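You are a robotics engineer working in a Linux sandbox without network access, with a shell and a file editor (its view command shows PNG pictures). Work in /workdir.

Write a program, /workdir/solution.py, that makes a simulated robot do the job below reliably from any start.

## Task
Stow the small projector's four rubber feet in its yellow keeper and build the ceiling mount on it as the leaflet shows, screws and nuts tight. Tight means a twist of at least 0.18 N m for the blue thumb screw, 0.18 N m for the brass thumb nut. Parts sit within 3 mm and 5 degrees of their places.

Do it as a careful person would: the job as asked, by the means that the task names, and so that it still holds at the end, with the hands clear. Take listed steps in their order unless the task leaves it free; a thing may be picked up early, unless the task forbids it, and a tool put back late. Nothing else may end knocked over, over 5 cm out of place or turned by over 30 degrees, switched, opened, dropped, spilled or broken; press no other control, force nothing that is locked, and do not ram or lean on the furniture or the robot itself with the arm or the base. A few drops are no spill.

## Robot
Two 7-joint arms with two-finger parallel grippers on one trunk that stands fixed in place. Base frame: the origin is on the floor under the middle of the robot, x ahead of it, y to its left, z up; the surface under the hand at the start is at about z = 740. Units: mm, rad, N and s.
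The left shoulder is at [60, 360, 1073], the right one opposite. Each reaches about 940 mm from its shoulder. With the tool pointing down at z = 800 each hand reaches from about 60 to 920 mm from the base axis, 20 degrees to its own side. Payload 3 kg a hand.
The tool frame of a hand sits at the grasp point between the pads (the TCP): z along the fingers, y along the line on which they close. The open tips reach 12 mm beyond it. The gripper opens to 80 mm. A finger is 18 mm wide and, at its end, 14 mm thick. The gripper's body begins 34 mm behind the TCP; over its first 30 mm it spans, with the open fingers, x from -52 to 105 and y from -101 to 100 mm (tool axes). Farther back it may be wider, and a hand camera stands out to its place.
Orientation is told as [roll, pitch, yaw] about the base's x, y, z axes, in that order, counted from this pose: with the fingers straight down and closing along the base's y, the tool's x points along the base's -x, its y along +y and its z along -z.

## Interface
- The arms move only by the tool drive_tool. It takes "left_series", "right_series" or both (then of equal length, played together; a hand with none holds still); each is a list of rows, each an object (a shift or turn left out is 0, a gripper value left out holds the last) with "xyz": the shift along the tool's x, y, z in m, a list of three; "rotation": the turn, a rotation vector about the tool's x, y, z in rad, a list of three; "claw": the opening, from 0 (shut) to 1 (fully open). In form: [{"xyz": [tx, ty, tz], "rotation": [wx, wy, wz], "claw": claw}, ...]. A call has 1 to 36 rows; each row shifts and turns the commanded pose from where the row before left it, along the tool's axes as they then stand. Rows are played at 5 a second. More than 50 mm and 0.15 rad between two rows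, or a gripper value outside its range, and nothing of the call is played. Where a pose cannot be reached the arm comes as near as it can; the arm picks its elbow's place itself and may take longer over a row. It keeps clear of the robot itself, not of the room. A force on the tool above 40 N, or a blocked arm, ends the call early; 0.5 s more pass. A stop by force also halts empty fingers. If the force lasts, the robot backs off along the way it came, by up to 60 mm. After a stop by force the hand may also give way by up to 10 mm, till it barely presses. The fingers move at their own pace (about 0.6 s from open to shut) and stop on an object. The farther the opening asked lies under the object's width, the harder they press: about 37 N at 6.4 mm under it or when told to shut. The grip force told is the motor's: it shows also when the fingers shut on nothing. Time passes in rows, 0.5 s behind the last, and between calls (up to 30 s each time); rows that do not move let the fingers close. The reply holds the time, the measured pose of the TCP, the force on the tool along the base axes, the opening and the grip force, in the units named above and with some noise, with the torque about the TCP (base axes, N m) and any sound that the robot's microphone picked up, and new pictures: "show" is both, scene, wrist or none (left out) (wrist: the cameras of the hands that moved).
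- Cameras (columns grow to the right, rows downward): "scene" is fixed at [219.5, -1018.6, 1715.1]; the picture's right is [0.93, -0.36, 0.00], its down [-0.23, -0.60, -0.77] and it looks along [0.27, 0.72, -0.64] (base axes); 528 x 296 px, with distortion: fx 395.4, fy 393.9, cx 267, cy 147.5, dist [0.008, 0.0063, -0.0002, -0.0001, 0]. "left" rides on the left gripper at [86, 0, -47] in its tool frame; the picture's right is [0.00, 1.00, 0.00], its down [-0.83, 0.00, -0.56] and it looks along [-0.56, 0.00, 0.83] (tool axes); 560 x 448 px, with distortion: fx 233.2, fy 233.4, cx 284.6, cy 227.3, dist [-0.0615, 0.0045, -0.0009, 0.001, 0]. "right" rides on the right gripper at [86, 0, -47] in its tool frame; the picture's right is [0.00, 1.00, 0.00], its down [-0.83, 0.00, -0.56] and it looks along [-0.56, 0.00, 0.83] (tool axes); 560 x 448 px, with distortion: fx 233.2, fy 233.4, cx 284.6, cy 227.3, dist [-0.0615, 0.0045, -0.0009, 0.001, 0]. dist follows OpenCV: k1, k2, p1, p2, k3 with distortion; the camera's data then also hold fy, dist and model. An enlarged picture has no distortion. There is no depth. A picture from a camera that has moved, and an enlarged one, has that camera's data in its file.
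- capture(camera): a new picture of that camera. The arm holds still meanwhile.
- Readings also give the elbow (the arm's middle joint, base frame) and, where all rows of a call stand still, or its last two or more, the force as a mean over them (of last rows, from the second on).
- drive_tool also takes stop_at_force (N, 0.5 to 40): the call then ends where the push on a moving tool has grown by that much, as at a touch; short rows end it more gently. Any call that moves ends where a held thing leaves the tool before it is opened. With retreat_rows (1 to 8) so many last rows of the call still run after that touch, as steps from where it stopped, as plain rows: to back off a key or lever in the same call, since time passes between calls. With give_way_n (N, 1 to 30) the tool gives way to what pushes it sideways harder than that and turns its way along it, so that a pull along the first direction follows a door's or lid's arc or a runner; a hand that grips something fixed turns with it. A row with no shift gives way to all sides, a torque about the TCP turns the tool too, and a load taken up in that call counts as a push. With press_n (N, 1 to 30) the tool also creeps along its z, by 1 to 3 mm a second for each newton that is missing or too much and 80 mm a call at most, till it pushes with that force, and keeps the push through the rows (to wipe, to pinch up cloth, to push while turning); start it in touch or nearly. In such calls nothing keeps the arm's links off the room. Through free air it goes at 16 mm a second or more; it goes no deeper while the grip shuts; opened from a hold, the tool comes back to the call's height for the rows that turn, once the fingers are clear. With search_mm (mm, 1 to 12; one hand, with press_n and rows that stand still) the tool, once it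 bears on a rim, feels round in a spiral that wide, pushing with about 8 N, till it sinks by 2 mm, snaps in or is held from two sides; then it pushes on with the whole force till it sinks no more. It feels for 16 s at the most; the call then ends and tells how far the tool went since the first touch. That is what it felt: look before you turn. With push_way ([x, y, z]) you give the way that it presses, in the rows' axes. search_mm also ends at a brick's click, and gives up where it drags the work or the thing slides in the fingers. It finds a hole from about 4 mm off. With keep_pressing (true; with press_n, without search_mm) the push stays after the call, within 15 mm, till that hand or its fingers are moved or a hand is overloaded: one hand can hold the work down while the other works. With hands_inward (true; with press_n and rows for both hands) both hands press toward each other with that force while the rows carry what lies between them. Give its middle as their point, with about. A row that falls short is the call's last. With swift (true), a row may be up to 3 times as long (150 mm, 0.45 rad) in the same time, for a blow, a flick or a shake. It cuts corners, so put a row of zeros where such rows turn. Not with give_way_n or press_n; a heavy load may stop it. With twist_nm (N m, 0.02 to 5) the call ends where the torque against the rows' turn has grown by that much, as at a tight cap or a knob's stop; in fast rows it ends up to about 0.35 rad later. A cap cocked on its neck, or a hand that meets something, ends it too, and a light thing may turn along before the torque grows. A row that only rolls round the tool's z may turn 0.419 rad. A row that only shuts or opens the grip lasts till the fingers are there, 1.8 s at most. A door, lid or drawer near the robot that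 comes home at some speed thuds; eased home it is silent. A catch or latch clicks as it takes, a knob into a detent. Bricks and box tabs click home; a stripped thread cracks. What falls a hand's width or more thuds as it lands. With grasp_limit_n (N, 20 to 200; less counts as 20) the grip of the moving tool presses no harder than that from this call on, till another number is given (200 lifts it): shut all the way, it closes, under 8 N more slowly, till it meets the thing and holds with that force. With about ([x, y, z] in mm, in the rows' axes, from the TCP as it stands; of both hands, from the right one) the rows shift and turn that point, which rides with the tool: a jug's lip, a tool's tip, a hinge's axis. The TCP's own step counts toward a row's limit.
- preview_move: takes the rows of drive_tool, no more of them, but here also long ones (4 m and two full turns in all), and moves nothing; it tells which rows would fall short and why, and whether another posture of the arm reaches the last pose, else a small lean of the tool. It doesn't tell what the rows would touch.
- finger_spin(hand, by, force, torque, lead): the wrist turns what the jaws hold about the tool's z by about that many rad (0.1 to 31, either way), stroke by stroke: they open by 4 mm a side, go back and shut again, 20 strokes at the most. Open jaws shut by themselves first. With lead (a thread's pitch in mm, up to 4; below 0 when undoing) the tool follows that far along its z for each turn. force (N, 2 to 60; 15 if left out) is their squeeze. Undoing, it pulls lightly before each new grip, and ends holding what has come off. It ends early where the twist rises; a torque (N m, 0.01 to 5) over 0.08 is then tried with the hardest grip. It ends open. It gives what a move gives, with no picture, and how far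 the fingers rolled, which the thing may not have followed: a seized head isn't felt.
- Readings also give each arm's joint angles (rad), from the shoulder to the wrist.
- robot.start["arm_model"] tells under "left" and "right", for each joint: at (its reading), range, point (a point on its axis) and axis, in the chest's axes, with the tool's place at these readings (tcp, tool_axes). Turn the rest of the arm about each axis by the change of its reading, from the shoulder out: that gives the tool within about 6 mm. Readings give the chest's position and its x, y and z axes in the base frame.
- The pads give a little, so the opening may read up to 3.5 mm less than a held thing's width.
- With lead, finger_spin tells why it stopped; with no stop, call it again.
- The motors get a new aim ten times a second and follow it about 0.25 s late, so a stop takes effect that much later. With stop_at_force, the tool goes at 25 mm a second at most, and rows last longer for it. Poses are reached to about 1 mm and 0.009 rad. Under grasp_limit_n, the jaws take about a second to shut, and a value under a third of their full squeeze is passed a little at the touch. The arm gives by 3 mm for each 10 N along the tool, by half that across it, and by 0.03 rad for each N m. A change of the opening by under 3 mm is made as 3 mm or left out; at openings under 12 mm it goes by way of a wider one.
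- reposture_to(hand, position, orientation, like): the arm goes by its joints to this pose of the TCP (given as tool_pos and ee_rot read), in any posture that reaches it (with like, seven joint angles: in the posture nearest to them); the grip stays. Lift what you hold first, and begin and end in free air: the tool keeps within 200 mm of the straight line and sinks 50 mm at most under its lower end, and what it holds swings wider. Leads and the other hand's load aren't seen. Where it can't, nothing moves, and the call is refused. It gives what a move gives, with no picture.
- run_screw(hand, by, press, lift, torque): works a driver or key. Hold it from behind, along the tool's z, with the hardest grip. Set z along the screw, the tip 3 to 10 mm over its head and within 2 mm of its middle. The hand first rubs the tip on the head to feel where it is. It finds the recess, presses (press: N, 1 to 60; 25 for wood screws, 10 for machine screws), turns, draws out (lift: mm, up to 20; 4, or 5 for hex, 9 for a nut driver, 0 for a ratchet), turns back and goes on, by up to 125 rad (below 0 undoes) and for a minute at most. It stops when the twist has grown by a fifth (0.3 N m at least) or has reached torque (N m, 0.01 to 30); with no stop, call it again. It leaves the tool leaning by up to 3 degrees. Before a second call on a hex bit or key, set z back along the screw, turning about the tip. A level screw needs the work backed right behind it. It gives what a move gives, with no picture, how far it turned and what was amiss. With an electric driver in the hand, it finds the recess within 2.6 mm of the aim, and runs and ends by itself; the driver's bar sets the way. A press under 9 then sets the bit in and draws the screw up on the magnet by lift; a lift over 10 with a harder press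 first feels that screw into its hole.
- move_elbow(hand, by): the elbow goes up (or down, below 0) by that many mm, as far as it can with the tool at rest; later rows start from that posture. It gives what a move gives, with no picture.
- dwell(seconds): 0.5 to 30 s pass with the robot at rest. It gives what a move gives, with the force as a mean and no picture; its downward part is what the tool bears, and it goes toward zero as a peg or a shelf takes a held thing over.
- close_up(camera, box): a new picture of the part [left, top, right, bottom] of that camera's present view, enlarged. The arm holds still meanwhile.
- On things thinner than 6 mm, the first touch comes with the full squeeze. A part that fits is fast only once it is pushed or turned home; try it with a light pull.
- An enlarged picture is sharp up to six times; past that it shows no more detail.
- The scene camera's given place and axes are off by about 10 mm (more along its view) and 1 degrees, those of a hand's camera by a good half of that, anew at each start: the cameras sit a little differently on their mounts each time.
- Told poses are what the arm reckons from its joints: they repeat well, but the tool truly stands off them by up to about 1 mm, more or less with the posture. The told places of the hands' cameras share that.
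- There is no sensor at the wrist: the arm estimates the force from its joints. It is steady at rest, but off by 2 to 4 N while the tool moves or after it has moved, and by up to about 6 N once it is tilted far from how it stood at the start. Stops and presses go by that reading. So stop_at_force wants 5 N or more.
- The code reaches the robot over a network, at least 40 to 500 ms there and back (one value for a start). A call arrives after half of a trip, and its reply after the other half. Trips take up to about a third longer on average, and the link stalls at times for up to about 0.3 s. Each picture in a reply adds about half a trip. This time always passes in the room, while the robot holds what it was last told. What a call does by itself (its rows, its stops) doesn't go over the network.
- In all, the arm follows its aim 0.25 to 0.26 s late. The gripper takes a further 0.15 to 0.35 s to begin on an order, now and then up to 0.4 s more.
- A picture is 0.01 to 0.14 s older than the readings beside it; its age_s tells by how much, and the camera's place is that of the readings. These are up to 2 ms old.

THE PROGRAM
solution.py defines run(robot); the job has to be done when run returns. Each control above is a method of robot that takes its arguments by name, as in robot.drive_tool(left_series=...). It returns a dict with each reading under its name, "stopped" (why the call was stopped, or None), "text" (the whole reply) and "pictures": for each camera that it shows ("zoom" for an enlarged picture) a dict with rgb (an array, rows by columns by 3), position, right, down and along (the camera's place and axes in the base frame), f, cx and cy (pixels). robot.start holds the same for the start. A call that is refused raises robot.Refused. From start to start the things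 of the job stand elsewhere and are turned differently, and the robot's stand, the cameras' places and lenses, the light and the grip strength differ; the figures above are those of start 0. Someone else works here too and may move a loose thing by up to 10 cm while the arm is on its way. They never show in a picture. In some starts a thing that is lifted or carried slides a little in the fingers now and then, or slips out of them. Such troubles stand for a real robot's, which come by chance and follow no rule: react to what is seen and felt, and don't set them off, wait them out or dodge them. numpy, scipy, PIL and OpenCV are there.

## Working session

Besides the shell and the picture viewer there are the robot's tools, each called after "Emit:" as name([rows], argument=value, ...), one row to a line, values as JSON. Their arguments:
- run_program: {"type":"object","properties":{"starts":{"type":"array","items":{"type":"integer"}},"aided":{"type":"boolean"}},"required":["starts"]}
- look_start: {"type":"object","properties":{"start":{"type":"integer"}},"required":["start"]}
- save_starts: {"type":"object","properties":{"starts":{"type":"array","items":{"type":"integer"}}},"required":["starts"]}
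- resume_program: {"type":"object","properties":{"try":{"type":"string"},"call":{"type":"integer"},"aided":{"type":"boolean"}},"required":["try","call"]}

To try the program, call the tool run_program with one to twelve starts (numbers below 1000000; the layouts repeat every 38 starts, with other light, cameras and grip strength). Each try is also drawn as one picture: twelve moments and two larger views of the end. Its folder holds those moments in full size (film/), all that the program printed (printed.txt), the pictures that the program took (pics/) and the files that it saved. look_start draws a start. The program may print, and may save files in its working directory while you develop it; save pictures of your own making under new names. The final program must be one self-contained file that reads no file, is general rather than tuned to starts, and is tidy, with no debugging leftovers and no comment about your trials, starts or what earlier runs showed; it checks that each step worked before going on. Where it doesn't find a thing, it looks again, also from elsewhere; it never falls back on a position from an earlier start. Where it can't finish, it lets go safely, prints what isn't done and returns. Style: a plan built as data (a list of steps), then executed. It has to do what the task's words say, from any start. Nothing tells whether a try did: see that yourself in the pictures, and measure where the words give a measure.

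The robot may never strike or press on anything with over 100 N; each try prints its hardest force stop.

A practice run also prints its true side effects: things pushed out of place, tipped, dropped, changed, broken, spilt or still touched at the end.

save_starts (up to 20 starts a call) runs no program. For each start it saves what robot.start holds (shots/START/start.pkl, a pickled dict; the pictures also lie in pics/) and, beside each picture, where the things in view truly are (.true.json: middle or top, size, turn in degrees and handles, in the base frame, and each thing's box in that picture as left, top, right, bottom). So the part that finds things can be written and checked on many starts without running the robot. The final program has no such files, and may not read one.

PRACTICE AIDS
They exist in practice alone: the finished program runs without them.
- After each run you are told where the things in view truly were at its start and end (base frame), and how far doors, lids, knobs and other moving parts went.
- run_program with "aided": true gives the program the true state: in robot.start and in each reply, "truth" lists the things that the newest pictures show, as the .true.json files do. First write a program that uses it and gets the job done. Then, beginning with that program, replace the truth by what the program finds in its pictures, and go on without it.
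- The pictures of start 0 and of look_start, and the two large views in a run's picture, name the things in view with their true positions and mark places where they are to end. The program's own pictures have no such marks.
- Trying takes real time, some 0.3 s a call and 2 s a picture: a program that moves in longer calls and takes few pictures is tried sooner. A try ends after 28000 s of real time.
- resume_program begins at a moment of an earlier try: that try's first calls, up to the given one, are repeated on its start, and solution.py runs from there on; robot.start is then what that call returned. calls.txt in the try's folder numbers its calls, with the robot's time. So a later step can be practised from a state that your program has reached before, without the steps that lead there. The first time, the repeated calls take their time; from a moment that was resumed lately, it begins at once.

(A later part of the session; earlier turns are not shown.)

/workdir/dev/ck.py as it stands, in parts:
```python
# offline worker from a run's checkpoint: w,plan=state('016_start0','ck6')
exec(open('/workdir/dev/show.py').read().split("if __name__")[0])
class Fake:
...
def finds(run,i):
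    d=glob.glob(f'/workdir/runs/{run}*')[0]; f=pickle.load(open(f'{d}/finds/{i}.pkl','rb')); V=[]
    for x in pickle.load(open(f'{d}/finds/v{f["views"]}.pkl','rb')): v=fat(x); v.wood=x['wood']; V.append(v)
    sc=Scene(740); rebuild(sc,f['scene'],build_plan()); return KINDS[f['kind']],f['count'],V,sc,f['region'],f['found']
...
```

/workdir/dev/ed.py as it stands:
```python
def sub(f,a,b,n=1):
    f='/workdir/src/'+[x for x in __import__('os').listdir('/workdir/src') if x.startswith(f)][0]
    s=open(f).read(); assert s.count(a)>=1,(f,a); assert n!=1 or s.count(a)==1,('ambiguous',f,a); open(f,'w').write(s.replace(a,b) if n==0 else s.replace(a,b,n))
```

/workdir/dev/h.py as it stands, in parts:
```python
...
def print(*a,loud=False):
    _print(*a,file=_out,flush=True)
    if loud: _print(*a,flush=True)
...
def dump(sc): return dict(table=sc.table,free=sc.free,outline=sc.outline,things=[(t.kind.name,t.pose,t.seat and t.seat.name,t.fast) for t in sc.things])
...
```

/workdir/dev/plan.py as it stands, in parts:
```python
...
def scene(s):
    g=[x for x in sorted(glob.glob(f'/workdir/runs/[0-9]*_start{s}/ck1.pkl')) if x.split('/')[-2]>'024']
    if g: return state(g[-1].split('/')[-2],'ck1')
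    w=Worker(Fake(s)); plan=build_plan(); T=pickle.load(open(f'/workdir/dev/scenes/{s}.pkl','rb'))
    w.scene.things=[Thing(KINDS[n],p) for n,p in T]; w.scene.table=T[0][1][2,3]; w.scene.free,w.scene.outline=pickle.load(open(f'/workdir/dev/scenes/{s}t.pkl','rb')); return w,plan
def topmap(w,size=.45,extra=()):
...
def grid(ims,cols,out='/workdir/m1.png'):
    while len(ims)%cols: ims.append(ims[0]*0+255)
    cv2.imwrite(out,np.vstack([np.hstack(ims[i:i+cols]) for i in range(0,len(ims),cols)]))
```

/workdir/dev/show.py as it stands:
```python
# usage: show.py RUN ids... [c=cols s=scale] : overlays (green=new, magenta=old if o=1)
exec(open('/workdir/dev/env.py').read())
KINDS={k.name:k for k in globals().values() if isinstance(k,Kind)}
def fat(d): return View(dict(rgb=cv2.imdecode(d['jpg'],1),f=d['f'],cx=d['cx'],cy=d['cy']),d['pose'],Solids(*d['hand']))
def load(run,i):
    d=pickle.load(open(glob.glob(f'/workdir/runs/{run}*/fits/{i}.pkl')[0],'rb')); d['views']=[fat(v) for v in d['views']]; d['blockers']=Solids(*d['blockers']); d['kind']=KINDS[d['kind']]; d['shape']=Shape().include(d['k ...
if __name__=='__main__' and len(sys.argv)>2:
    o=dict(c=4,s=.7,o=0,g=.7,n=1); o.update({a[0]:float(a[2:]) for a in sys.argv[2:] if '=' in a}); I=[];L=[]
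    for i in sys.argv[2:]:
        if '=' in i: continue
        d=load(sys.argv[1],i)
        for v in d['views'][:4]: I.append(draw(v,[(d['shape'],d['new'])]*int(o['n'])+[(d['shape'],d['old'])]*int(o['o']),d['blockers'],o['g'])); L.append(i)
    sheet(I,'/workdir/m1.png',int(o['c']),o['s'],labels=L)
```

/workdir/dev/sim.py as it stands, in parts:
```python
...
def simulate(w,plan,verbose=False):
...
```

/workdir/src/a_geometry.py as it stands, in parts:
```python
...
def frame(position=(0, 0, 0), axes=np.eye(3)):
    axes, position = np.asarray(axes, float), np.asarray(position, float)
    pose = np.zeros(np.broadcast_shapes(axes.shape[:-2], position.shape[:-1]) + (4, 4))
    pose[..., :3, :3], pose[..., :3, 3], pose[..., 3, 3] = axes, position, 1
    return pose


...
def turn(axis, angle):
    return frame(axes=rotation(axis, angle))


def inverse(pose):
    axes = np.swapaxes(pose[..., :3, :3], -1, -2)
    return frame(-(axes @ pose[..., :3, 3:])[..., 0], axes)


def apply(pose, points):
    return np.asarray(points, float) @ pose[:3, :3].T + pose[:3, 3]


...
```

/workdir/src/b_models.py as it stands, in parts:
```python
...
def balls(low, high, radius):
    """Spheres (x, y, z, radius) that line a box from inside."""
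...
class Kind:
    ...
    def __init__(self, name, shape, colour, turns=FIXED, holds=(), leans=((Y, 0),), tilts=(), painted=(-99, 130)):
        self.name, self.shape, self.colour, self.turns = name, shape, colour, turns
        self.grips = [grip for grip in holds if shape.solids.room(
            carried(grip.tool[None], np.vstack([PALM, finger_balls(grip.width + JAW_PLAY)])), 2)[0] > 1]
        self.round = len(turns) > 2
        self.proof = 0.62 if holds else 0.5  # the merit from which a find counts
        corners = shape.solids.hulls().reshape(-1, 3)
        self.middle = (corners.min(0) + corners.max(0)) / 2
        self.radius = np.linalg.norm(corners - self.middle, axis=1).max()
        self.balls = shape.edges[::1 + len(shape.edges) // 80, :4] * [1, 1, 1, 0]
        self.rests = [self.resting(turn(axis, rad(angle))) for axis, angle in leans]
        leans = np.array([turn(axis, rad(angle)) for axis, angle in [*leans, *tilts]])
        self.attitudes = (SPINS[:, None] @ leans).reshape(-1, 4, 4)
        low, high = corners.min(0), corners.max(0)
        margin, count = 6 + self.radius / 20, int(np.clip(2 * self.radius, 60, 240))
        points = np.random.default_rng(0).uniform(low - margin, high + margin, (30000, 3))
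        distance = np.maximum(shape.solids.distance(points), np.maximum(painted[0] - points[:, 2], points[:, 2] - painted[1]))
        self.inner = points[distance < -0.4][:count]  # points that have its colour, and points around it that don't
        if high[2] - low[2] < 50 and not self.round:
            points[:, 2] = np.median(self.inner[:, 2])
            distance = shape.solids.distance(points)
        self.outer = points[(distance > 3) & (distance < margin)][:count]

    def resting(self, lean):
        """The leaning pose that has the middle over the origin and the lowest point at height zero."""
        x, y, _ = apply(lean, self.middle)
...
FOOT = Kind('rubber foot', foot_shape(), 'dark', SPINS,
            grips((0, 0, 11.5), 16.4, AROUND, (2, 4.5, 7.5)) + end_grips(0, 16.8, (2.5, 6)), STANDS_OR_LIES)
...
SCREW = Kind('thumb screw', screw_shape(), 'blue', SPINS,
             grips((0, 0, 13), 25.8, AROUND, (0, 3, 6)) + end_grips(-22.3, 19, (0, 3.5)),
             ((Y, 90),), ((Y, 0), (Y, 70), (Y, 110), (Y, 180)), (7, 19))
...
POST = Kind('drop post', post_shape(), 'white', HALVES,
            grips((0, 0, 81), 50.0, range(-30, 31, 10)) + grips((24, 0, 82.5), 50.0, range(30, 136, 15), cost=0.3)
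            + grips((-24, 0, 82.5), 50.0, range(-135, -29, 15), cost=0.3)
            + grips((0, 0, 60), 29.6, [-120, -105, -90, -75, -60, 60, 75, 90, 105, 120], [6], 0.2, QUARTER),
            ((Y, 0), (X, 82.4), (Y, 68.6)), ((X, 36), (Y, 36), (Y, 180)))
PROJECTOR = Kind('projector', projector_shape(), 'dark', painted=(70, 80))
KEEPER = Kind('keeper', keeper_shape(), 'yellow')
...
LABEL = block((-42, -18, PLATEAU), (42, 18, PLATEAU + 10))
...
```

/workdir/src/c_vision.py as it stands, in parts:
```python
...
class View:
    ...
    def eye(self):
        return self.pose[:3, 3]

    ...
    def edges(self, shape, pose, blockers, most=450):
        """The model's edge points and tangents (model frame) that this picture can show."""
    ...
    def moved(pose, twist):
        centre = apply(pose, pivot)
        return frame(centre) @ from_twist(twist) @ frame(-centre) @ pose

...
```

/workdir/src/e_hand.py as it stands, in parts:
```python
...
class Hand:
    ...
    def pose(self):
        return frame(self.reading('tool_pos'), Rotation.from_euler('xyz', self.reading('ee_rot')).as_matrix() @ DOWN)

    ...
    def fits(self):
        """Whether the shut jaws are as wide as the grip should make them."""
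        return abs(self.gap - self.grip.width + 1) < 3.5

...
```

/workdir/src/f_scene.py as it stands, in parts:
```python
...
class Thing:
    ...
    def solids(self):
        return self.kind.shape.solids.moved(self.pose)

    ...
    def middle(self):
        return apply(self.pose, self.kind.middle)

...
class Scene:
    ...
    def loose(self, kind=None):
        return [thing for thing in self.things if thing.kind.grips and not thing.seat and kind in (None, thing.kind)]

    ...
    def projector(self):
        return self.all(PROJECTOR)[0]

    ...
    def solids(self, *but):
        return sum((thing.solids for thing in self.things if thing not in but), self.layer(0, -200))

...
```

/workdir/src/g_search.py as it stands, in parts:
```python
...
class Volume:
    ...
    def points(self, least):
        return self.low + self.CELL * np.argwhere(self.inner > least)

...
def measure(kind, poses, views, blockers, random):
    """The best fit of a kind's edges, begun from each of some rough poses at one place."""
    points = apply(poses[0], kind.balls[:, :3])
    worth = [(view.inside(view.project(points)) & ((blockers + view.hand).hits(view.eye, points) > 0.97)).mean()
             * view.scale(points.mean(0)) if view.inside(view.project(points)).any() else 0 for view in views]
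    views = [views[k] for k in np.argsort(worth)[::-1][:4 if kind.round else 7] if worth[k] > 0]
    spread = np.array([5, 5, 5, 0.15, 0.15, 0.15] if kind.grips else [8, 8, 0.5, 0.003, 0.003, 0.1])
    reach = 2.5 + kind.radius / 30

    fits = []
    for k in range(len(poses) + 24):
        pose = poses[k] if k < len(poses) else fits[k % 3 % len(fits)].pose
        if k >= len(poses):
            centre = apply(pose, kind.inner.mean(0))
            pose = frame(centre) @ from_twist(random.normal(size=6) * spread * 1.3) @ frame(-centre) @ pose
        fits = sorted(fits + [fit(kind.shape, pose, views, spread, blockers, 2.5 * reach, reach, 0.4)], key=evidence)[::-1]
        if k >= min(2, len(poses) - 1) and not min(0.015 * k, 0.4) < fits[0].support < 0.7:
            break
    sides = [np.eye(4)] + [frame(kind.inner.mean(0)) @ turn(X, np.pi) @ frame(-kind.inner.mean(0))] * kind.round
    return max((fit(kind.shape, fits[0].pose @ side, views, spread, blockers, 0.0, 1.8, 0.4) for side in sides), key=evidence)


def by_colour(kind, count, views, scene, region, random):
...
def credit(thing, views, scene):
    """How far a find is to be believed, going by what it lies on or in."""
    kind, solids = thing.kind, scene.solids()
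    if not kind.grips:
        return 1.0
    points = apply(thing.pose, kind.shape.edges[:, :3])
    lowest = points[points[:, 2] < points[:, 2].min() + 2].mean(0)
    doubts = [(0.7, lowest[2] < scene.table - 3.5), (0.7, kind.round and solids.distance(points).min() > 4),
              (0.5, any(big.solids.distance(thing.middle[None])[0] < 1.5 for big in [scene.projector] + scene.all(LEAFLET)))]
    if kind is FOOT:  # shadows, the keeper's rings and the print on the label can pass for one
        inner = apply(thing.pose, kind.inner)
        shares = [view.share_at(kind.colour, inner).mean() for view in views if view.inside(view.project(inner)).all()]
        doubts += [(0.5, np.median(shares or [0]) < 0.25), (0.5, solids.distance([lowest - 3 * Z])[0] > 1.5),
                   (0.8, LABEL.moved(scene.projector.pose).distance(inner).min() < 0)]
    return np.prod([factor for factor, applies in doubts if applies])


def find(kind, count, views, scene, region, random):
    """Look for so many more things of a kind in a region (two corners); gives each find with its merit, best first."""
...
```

View /workdir/m1.png

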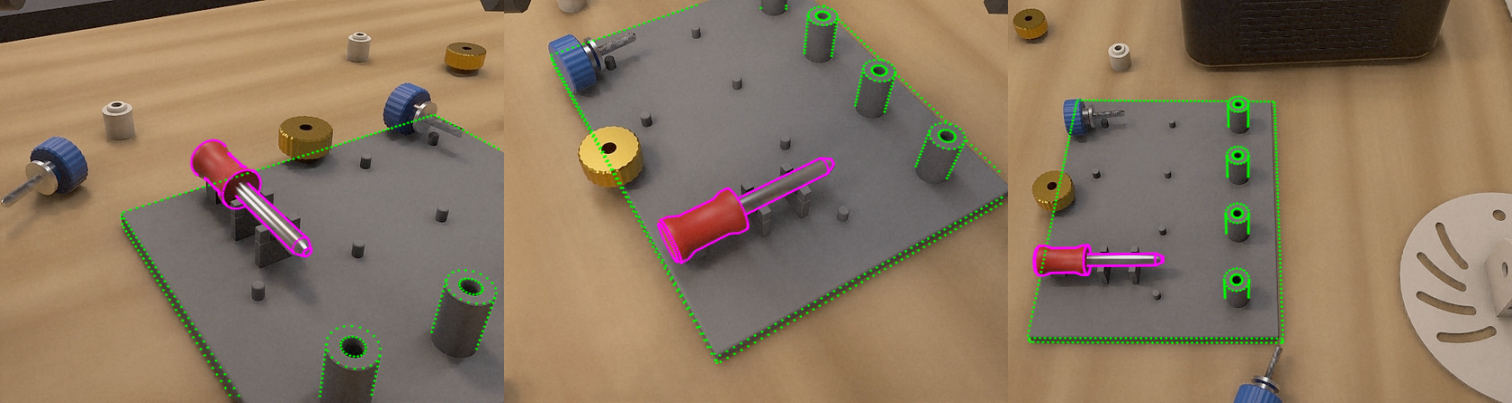

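```bash
cd /workdir && python - <<'E'
exec(open('/workdir/dev/ed.py').read())
sub('b','''        self.balls = shape.edges[::1 + len(shape.edges) // 80, :4] * [1, 1, 1, 0]
''','')
sub('b','''        distance = np.maximum(shape.solids.distance(points), np.maximum(painted[0] - points[:, 2], points[:, 2] - painted[1]))
''','''        distance = shape.solids.distance(points)
        skin = np.vstack([shape.edges[::1 + len(shape.edges) // 80, :3], points[np.abs(distance + 0.3) < 0.3][:30]])
        self.balls = np.c_[skin, np.zeros(len(skin))]
        distance = np.maximum(distance, np.maximum(painted[0] - points[:, 2], points[:, 2] - painted[1]))
''')
sub('g',"    points = apply(thing.pose, kind.shape.edges[:, :3])\n    lowest","    points = apply(thing.pose, kind.balls[:, :3])\n    lowest")
sub('g','''        doubts += [(0.5, np.median(shares or [0]) < 0.25), (0.5, solids.distance([lowest - 3 * Z])[0] > 1.5),
                   (0.8, LABEL.moved(scene.projector.pose).distance(inner).min() < 0)]
''','''        inner = apply(inverse(scene.projector.pose), inner)
        buried = (PROJECTOR.shape.solids.distance(inner) < -0.5) & (KEEPER.shape.solids.distance(inner) > 0)
        doubts += [(0.5, np.median(shares or [0]) < 0.25), (0.5, solids.distance([lowest - 3 * Z])[0] > 1.5),
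                   (0.6, buried.mean() > 0.1), (0.8, LABEL.distance(inner).min() < 0)]
''')
sub('g','''    sides = [np.eye(4)] + [frame(kind.inner.mean(0)) @ turn(X, np.pi) @ frame(-kind.inner.mean(0))] * kind.round
''','''    sides = [np.eye(4)] + [frame(kind.inner.mean(0)) @ turn(X, np.pi) @ frame(-kind.inner.mean(0))] * kind.round
    if kind is FOOT:  # both its ends look alike
        sides = [max(sides, key=lambda side: (fits[0].pose @ side)[2, 2])]
''')
E
cat > dev/t.py <<'E'
exec(open('/workdir/dev/ck.py').read())
for r,i in (('024_start0',17),('024_start0',18),('024_start21',8)):
    k,n,V,sc,R,old=finds(r,i); t=time.time()
    F=find(k,n,V,sc,R,np.random.default_rng(0)); print(i,n,len(V),'%.0fs'%(time.time()-t),*['%.2f(%d,%d,%d %d°)'%(m,*t.middle,np.degrees(np.arccos(np.clip(t.pose[2,2],-1,1)))) for m,t in F[:4]])
E
python dev/t.py; ls runs/024_start0/finds | tr '\n' ' '; grep -A3 "transfer.*STOP" runs/024_start0/log.txt | tail -8 | cut -c1-150
cat > dev/t2.py <<'E'
sys_argv=None
exec(open('/workdir/dev/sim.py').read().split("if __name__")[0])
ims=[]
for s in (5,12,13,15,32,16):
    w,plan=scene(s); o,t=simulate(w,plan); pickle.dump(dict(table=w.scene.table,free=w.scene.free,outline=w.scene.outline,things=[(t.kind.name,t.pose,t.seat and t.seat.name,t.fast) for t in w.scene.things]),open(f'/tmp/stuck{s}.pkl','wb'))
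    im=topmap(w,.41); cv2.putText(im,str(s),(5,20),0,.6,(0,0,0)); ims.append(im); print(s,o[-1],[(t.kind.name,t.middle.round()) for t in w.scene.loose(POST if s==16 else SCREW)])
grid(ims,3)
E
timeout 570 python dev/t2.py
```

```text
17 1 4 8s 0.69(726,86,830 5°) 0.56(612,218,750 78°) 0.49(786,213,754 88°) 0.33(844,28,768 82°)
18 1 4 4s 0.76(578,9,828 2°) 0.70(722,84,835 86°) 0.43(573,-68,831 86°) 0.37(680,-1,830 85°)
8 1 60 3s 0.76(551,-237,763 89°)
1.pkl 10.pkl 11.pkl 12.pkl 13.pkl 14.pkl 15.pkl 16.pkl 17.pkl 18.pkl 2.pkl 3.pkl 4.pkl 5.pkl 6.pkl 7.pkl 8.pkl 9.pkl v1.pkl v12.pkl v13.pkl v14.pkl v15.pkl v16.pkl v17.pkl v18.pkl   fit#50 put_down projector ok sup 0.77 n 404 d [ 0.29 -0.14  0.37] rot 0.2
  fit#51 measure_hold rubber foot ok sup 0.83 n 45 d [-0.01 -0.39  0.14] rot 0.3
   lowered NO TOUCH [-0.04  0.22 -0.4 ] [-1.6  1.4  3.7]
--
 transfer rubber foot right [727.  88. 845.] -> [375. 135. 739.] STOP lean [5, 5] w 16.4 cpu 91
  fit#77 measure_hold rubber foot ok sup 0.89 n 51 d [-0.06  0.13  0.04] rot 1.7
   lowered NO TOUCH [-0.16 -0.28 -0.86] [ 0.2 -1.8  3.3]
  fit#78 sight rubber foot ok sup 0.91 n 81 d [ 0.61 -0.72  0.53] rot 0.5
5 FAIL place thumb screw 4 in its socket: no way is found to make room [('thumb screw', array([857.,  23., 753.]))]
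12 FAIL place thumb screw 4 in its socket: no way is found to make room [('thumb screw', array([ 741., -284.,  757.]))]
13 FAIL place thumb screw 4 in its socket: no way is found to make room [('thumb screw', array([883.,  96., 753.]))]
15 FAIL place thumb screw 4 in its socket: no way is found to make room [('thumb screw', array([ 730., -271.,  758.]))]
32 FAIL place thumb screw 4 in its socket: no way is found to make room [('thumb screw', array([ 761., -192.,  757.]))]
16 FAIL place the drop post in the clevis: no way is found to make room [('drop post', array([822., 254., 782.]))]
```

View /workdir/m1.png

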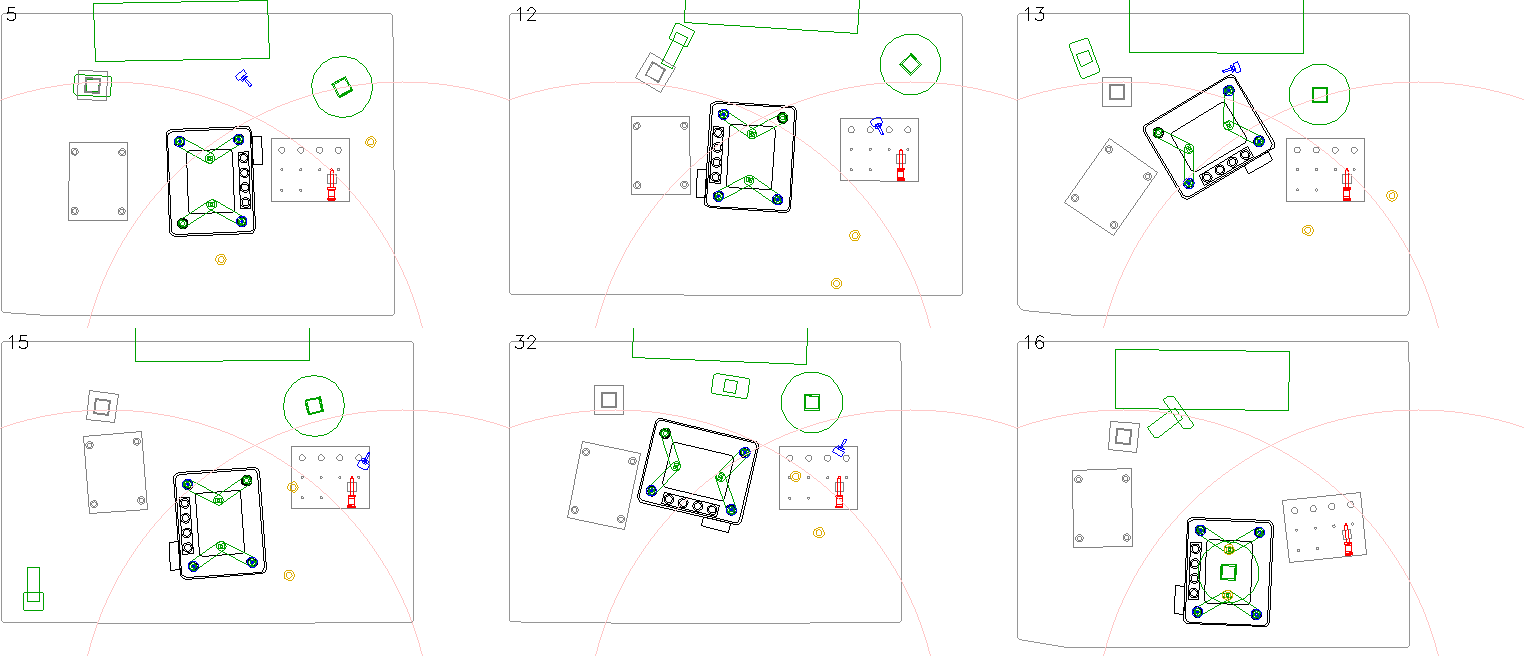

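```bash
cd /workdir && wc -l src/*.py && ls dev
```

```text
   321 src/a_geometry.py
   245 src/b_models.py
   251 src/c_vision.py
    97 src/d_arm.py
   143 src/e_hand.py
   124 src/f_scene.py
   224 src/g_search.py
   370 src/h_planner.py
    45 src/i_plan.py
   245 src/j_scout.py
   294 src/k_work.py
    10 src/l_run.py
  2369 total
D0.pkl
M0.pkl
ba0.py
build.sh
c1.py
c2.py
c3.py
cal.pkl
ck.py
col1.py
col2.py
collect1.py
collect2.py
d1.py
dall.sh
ed.py
env.py
exp1.py
exp2.py
from.sh
from.txt
h.py
lib0.py
log.sh
m1.py
m2.py
m3.py
m4.py
m5.py
m6.py
m7.py
m8.py
meas.py
mont.py
mos.py
ortho.py
ov.py
plan.py
scenes
show.py
sim.py
sv.py
t.py
t1.py
t2.py
tune.py
upto.py
x1.py
x2.py
x3.py
```

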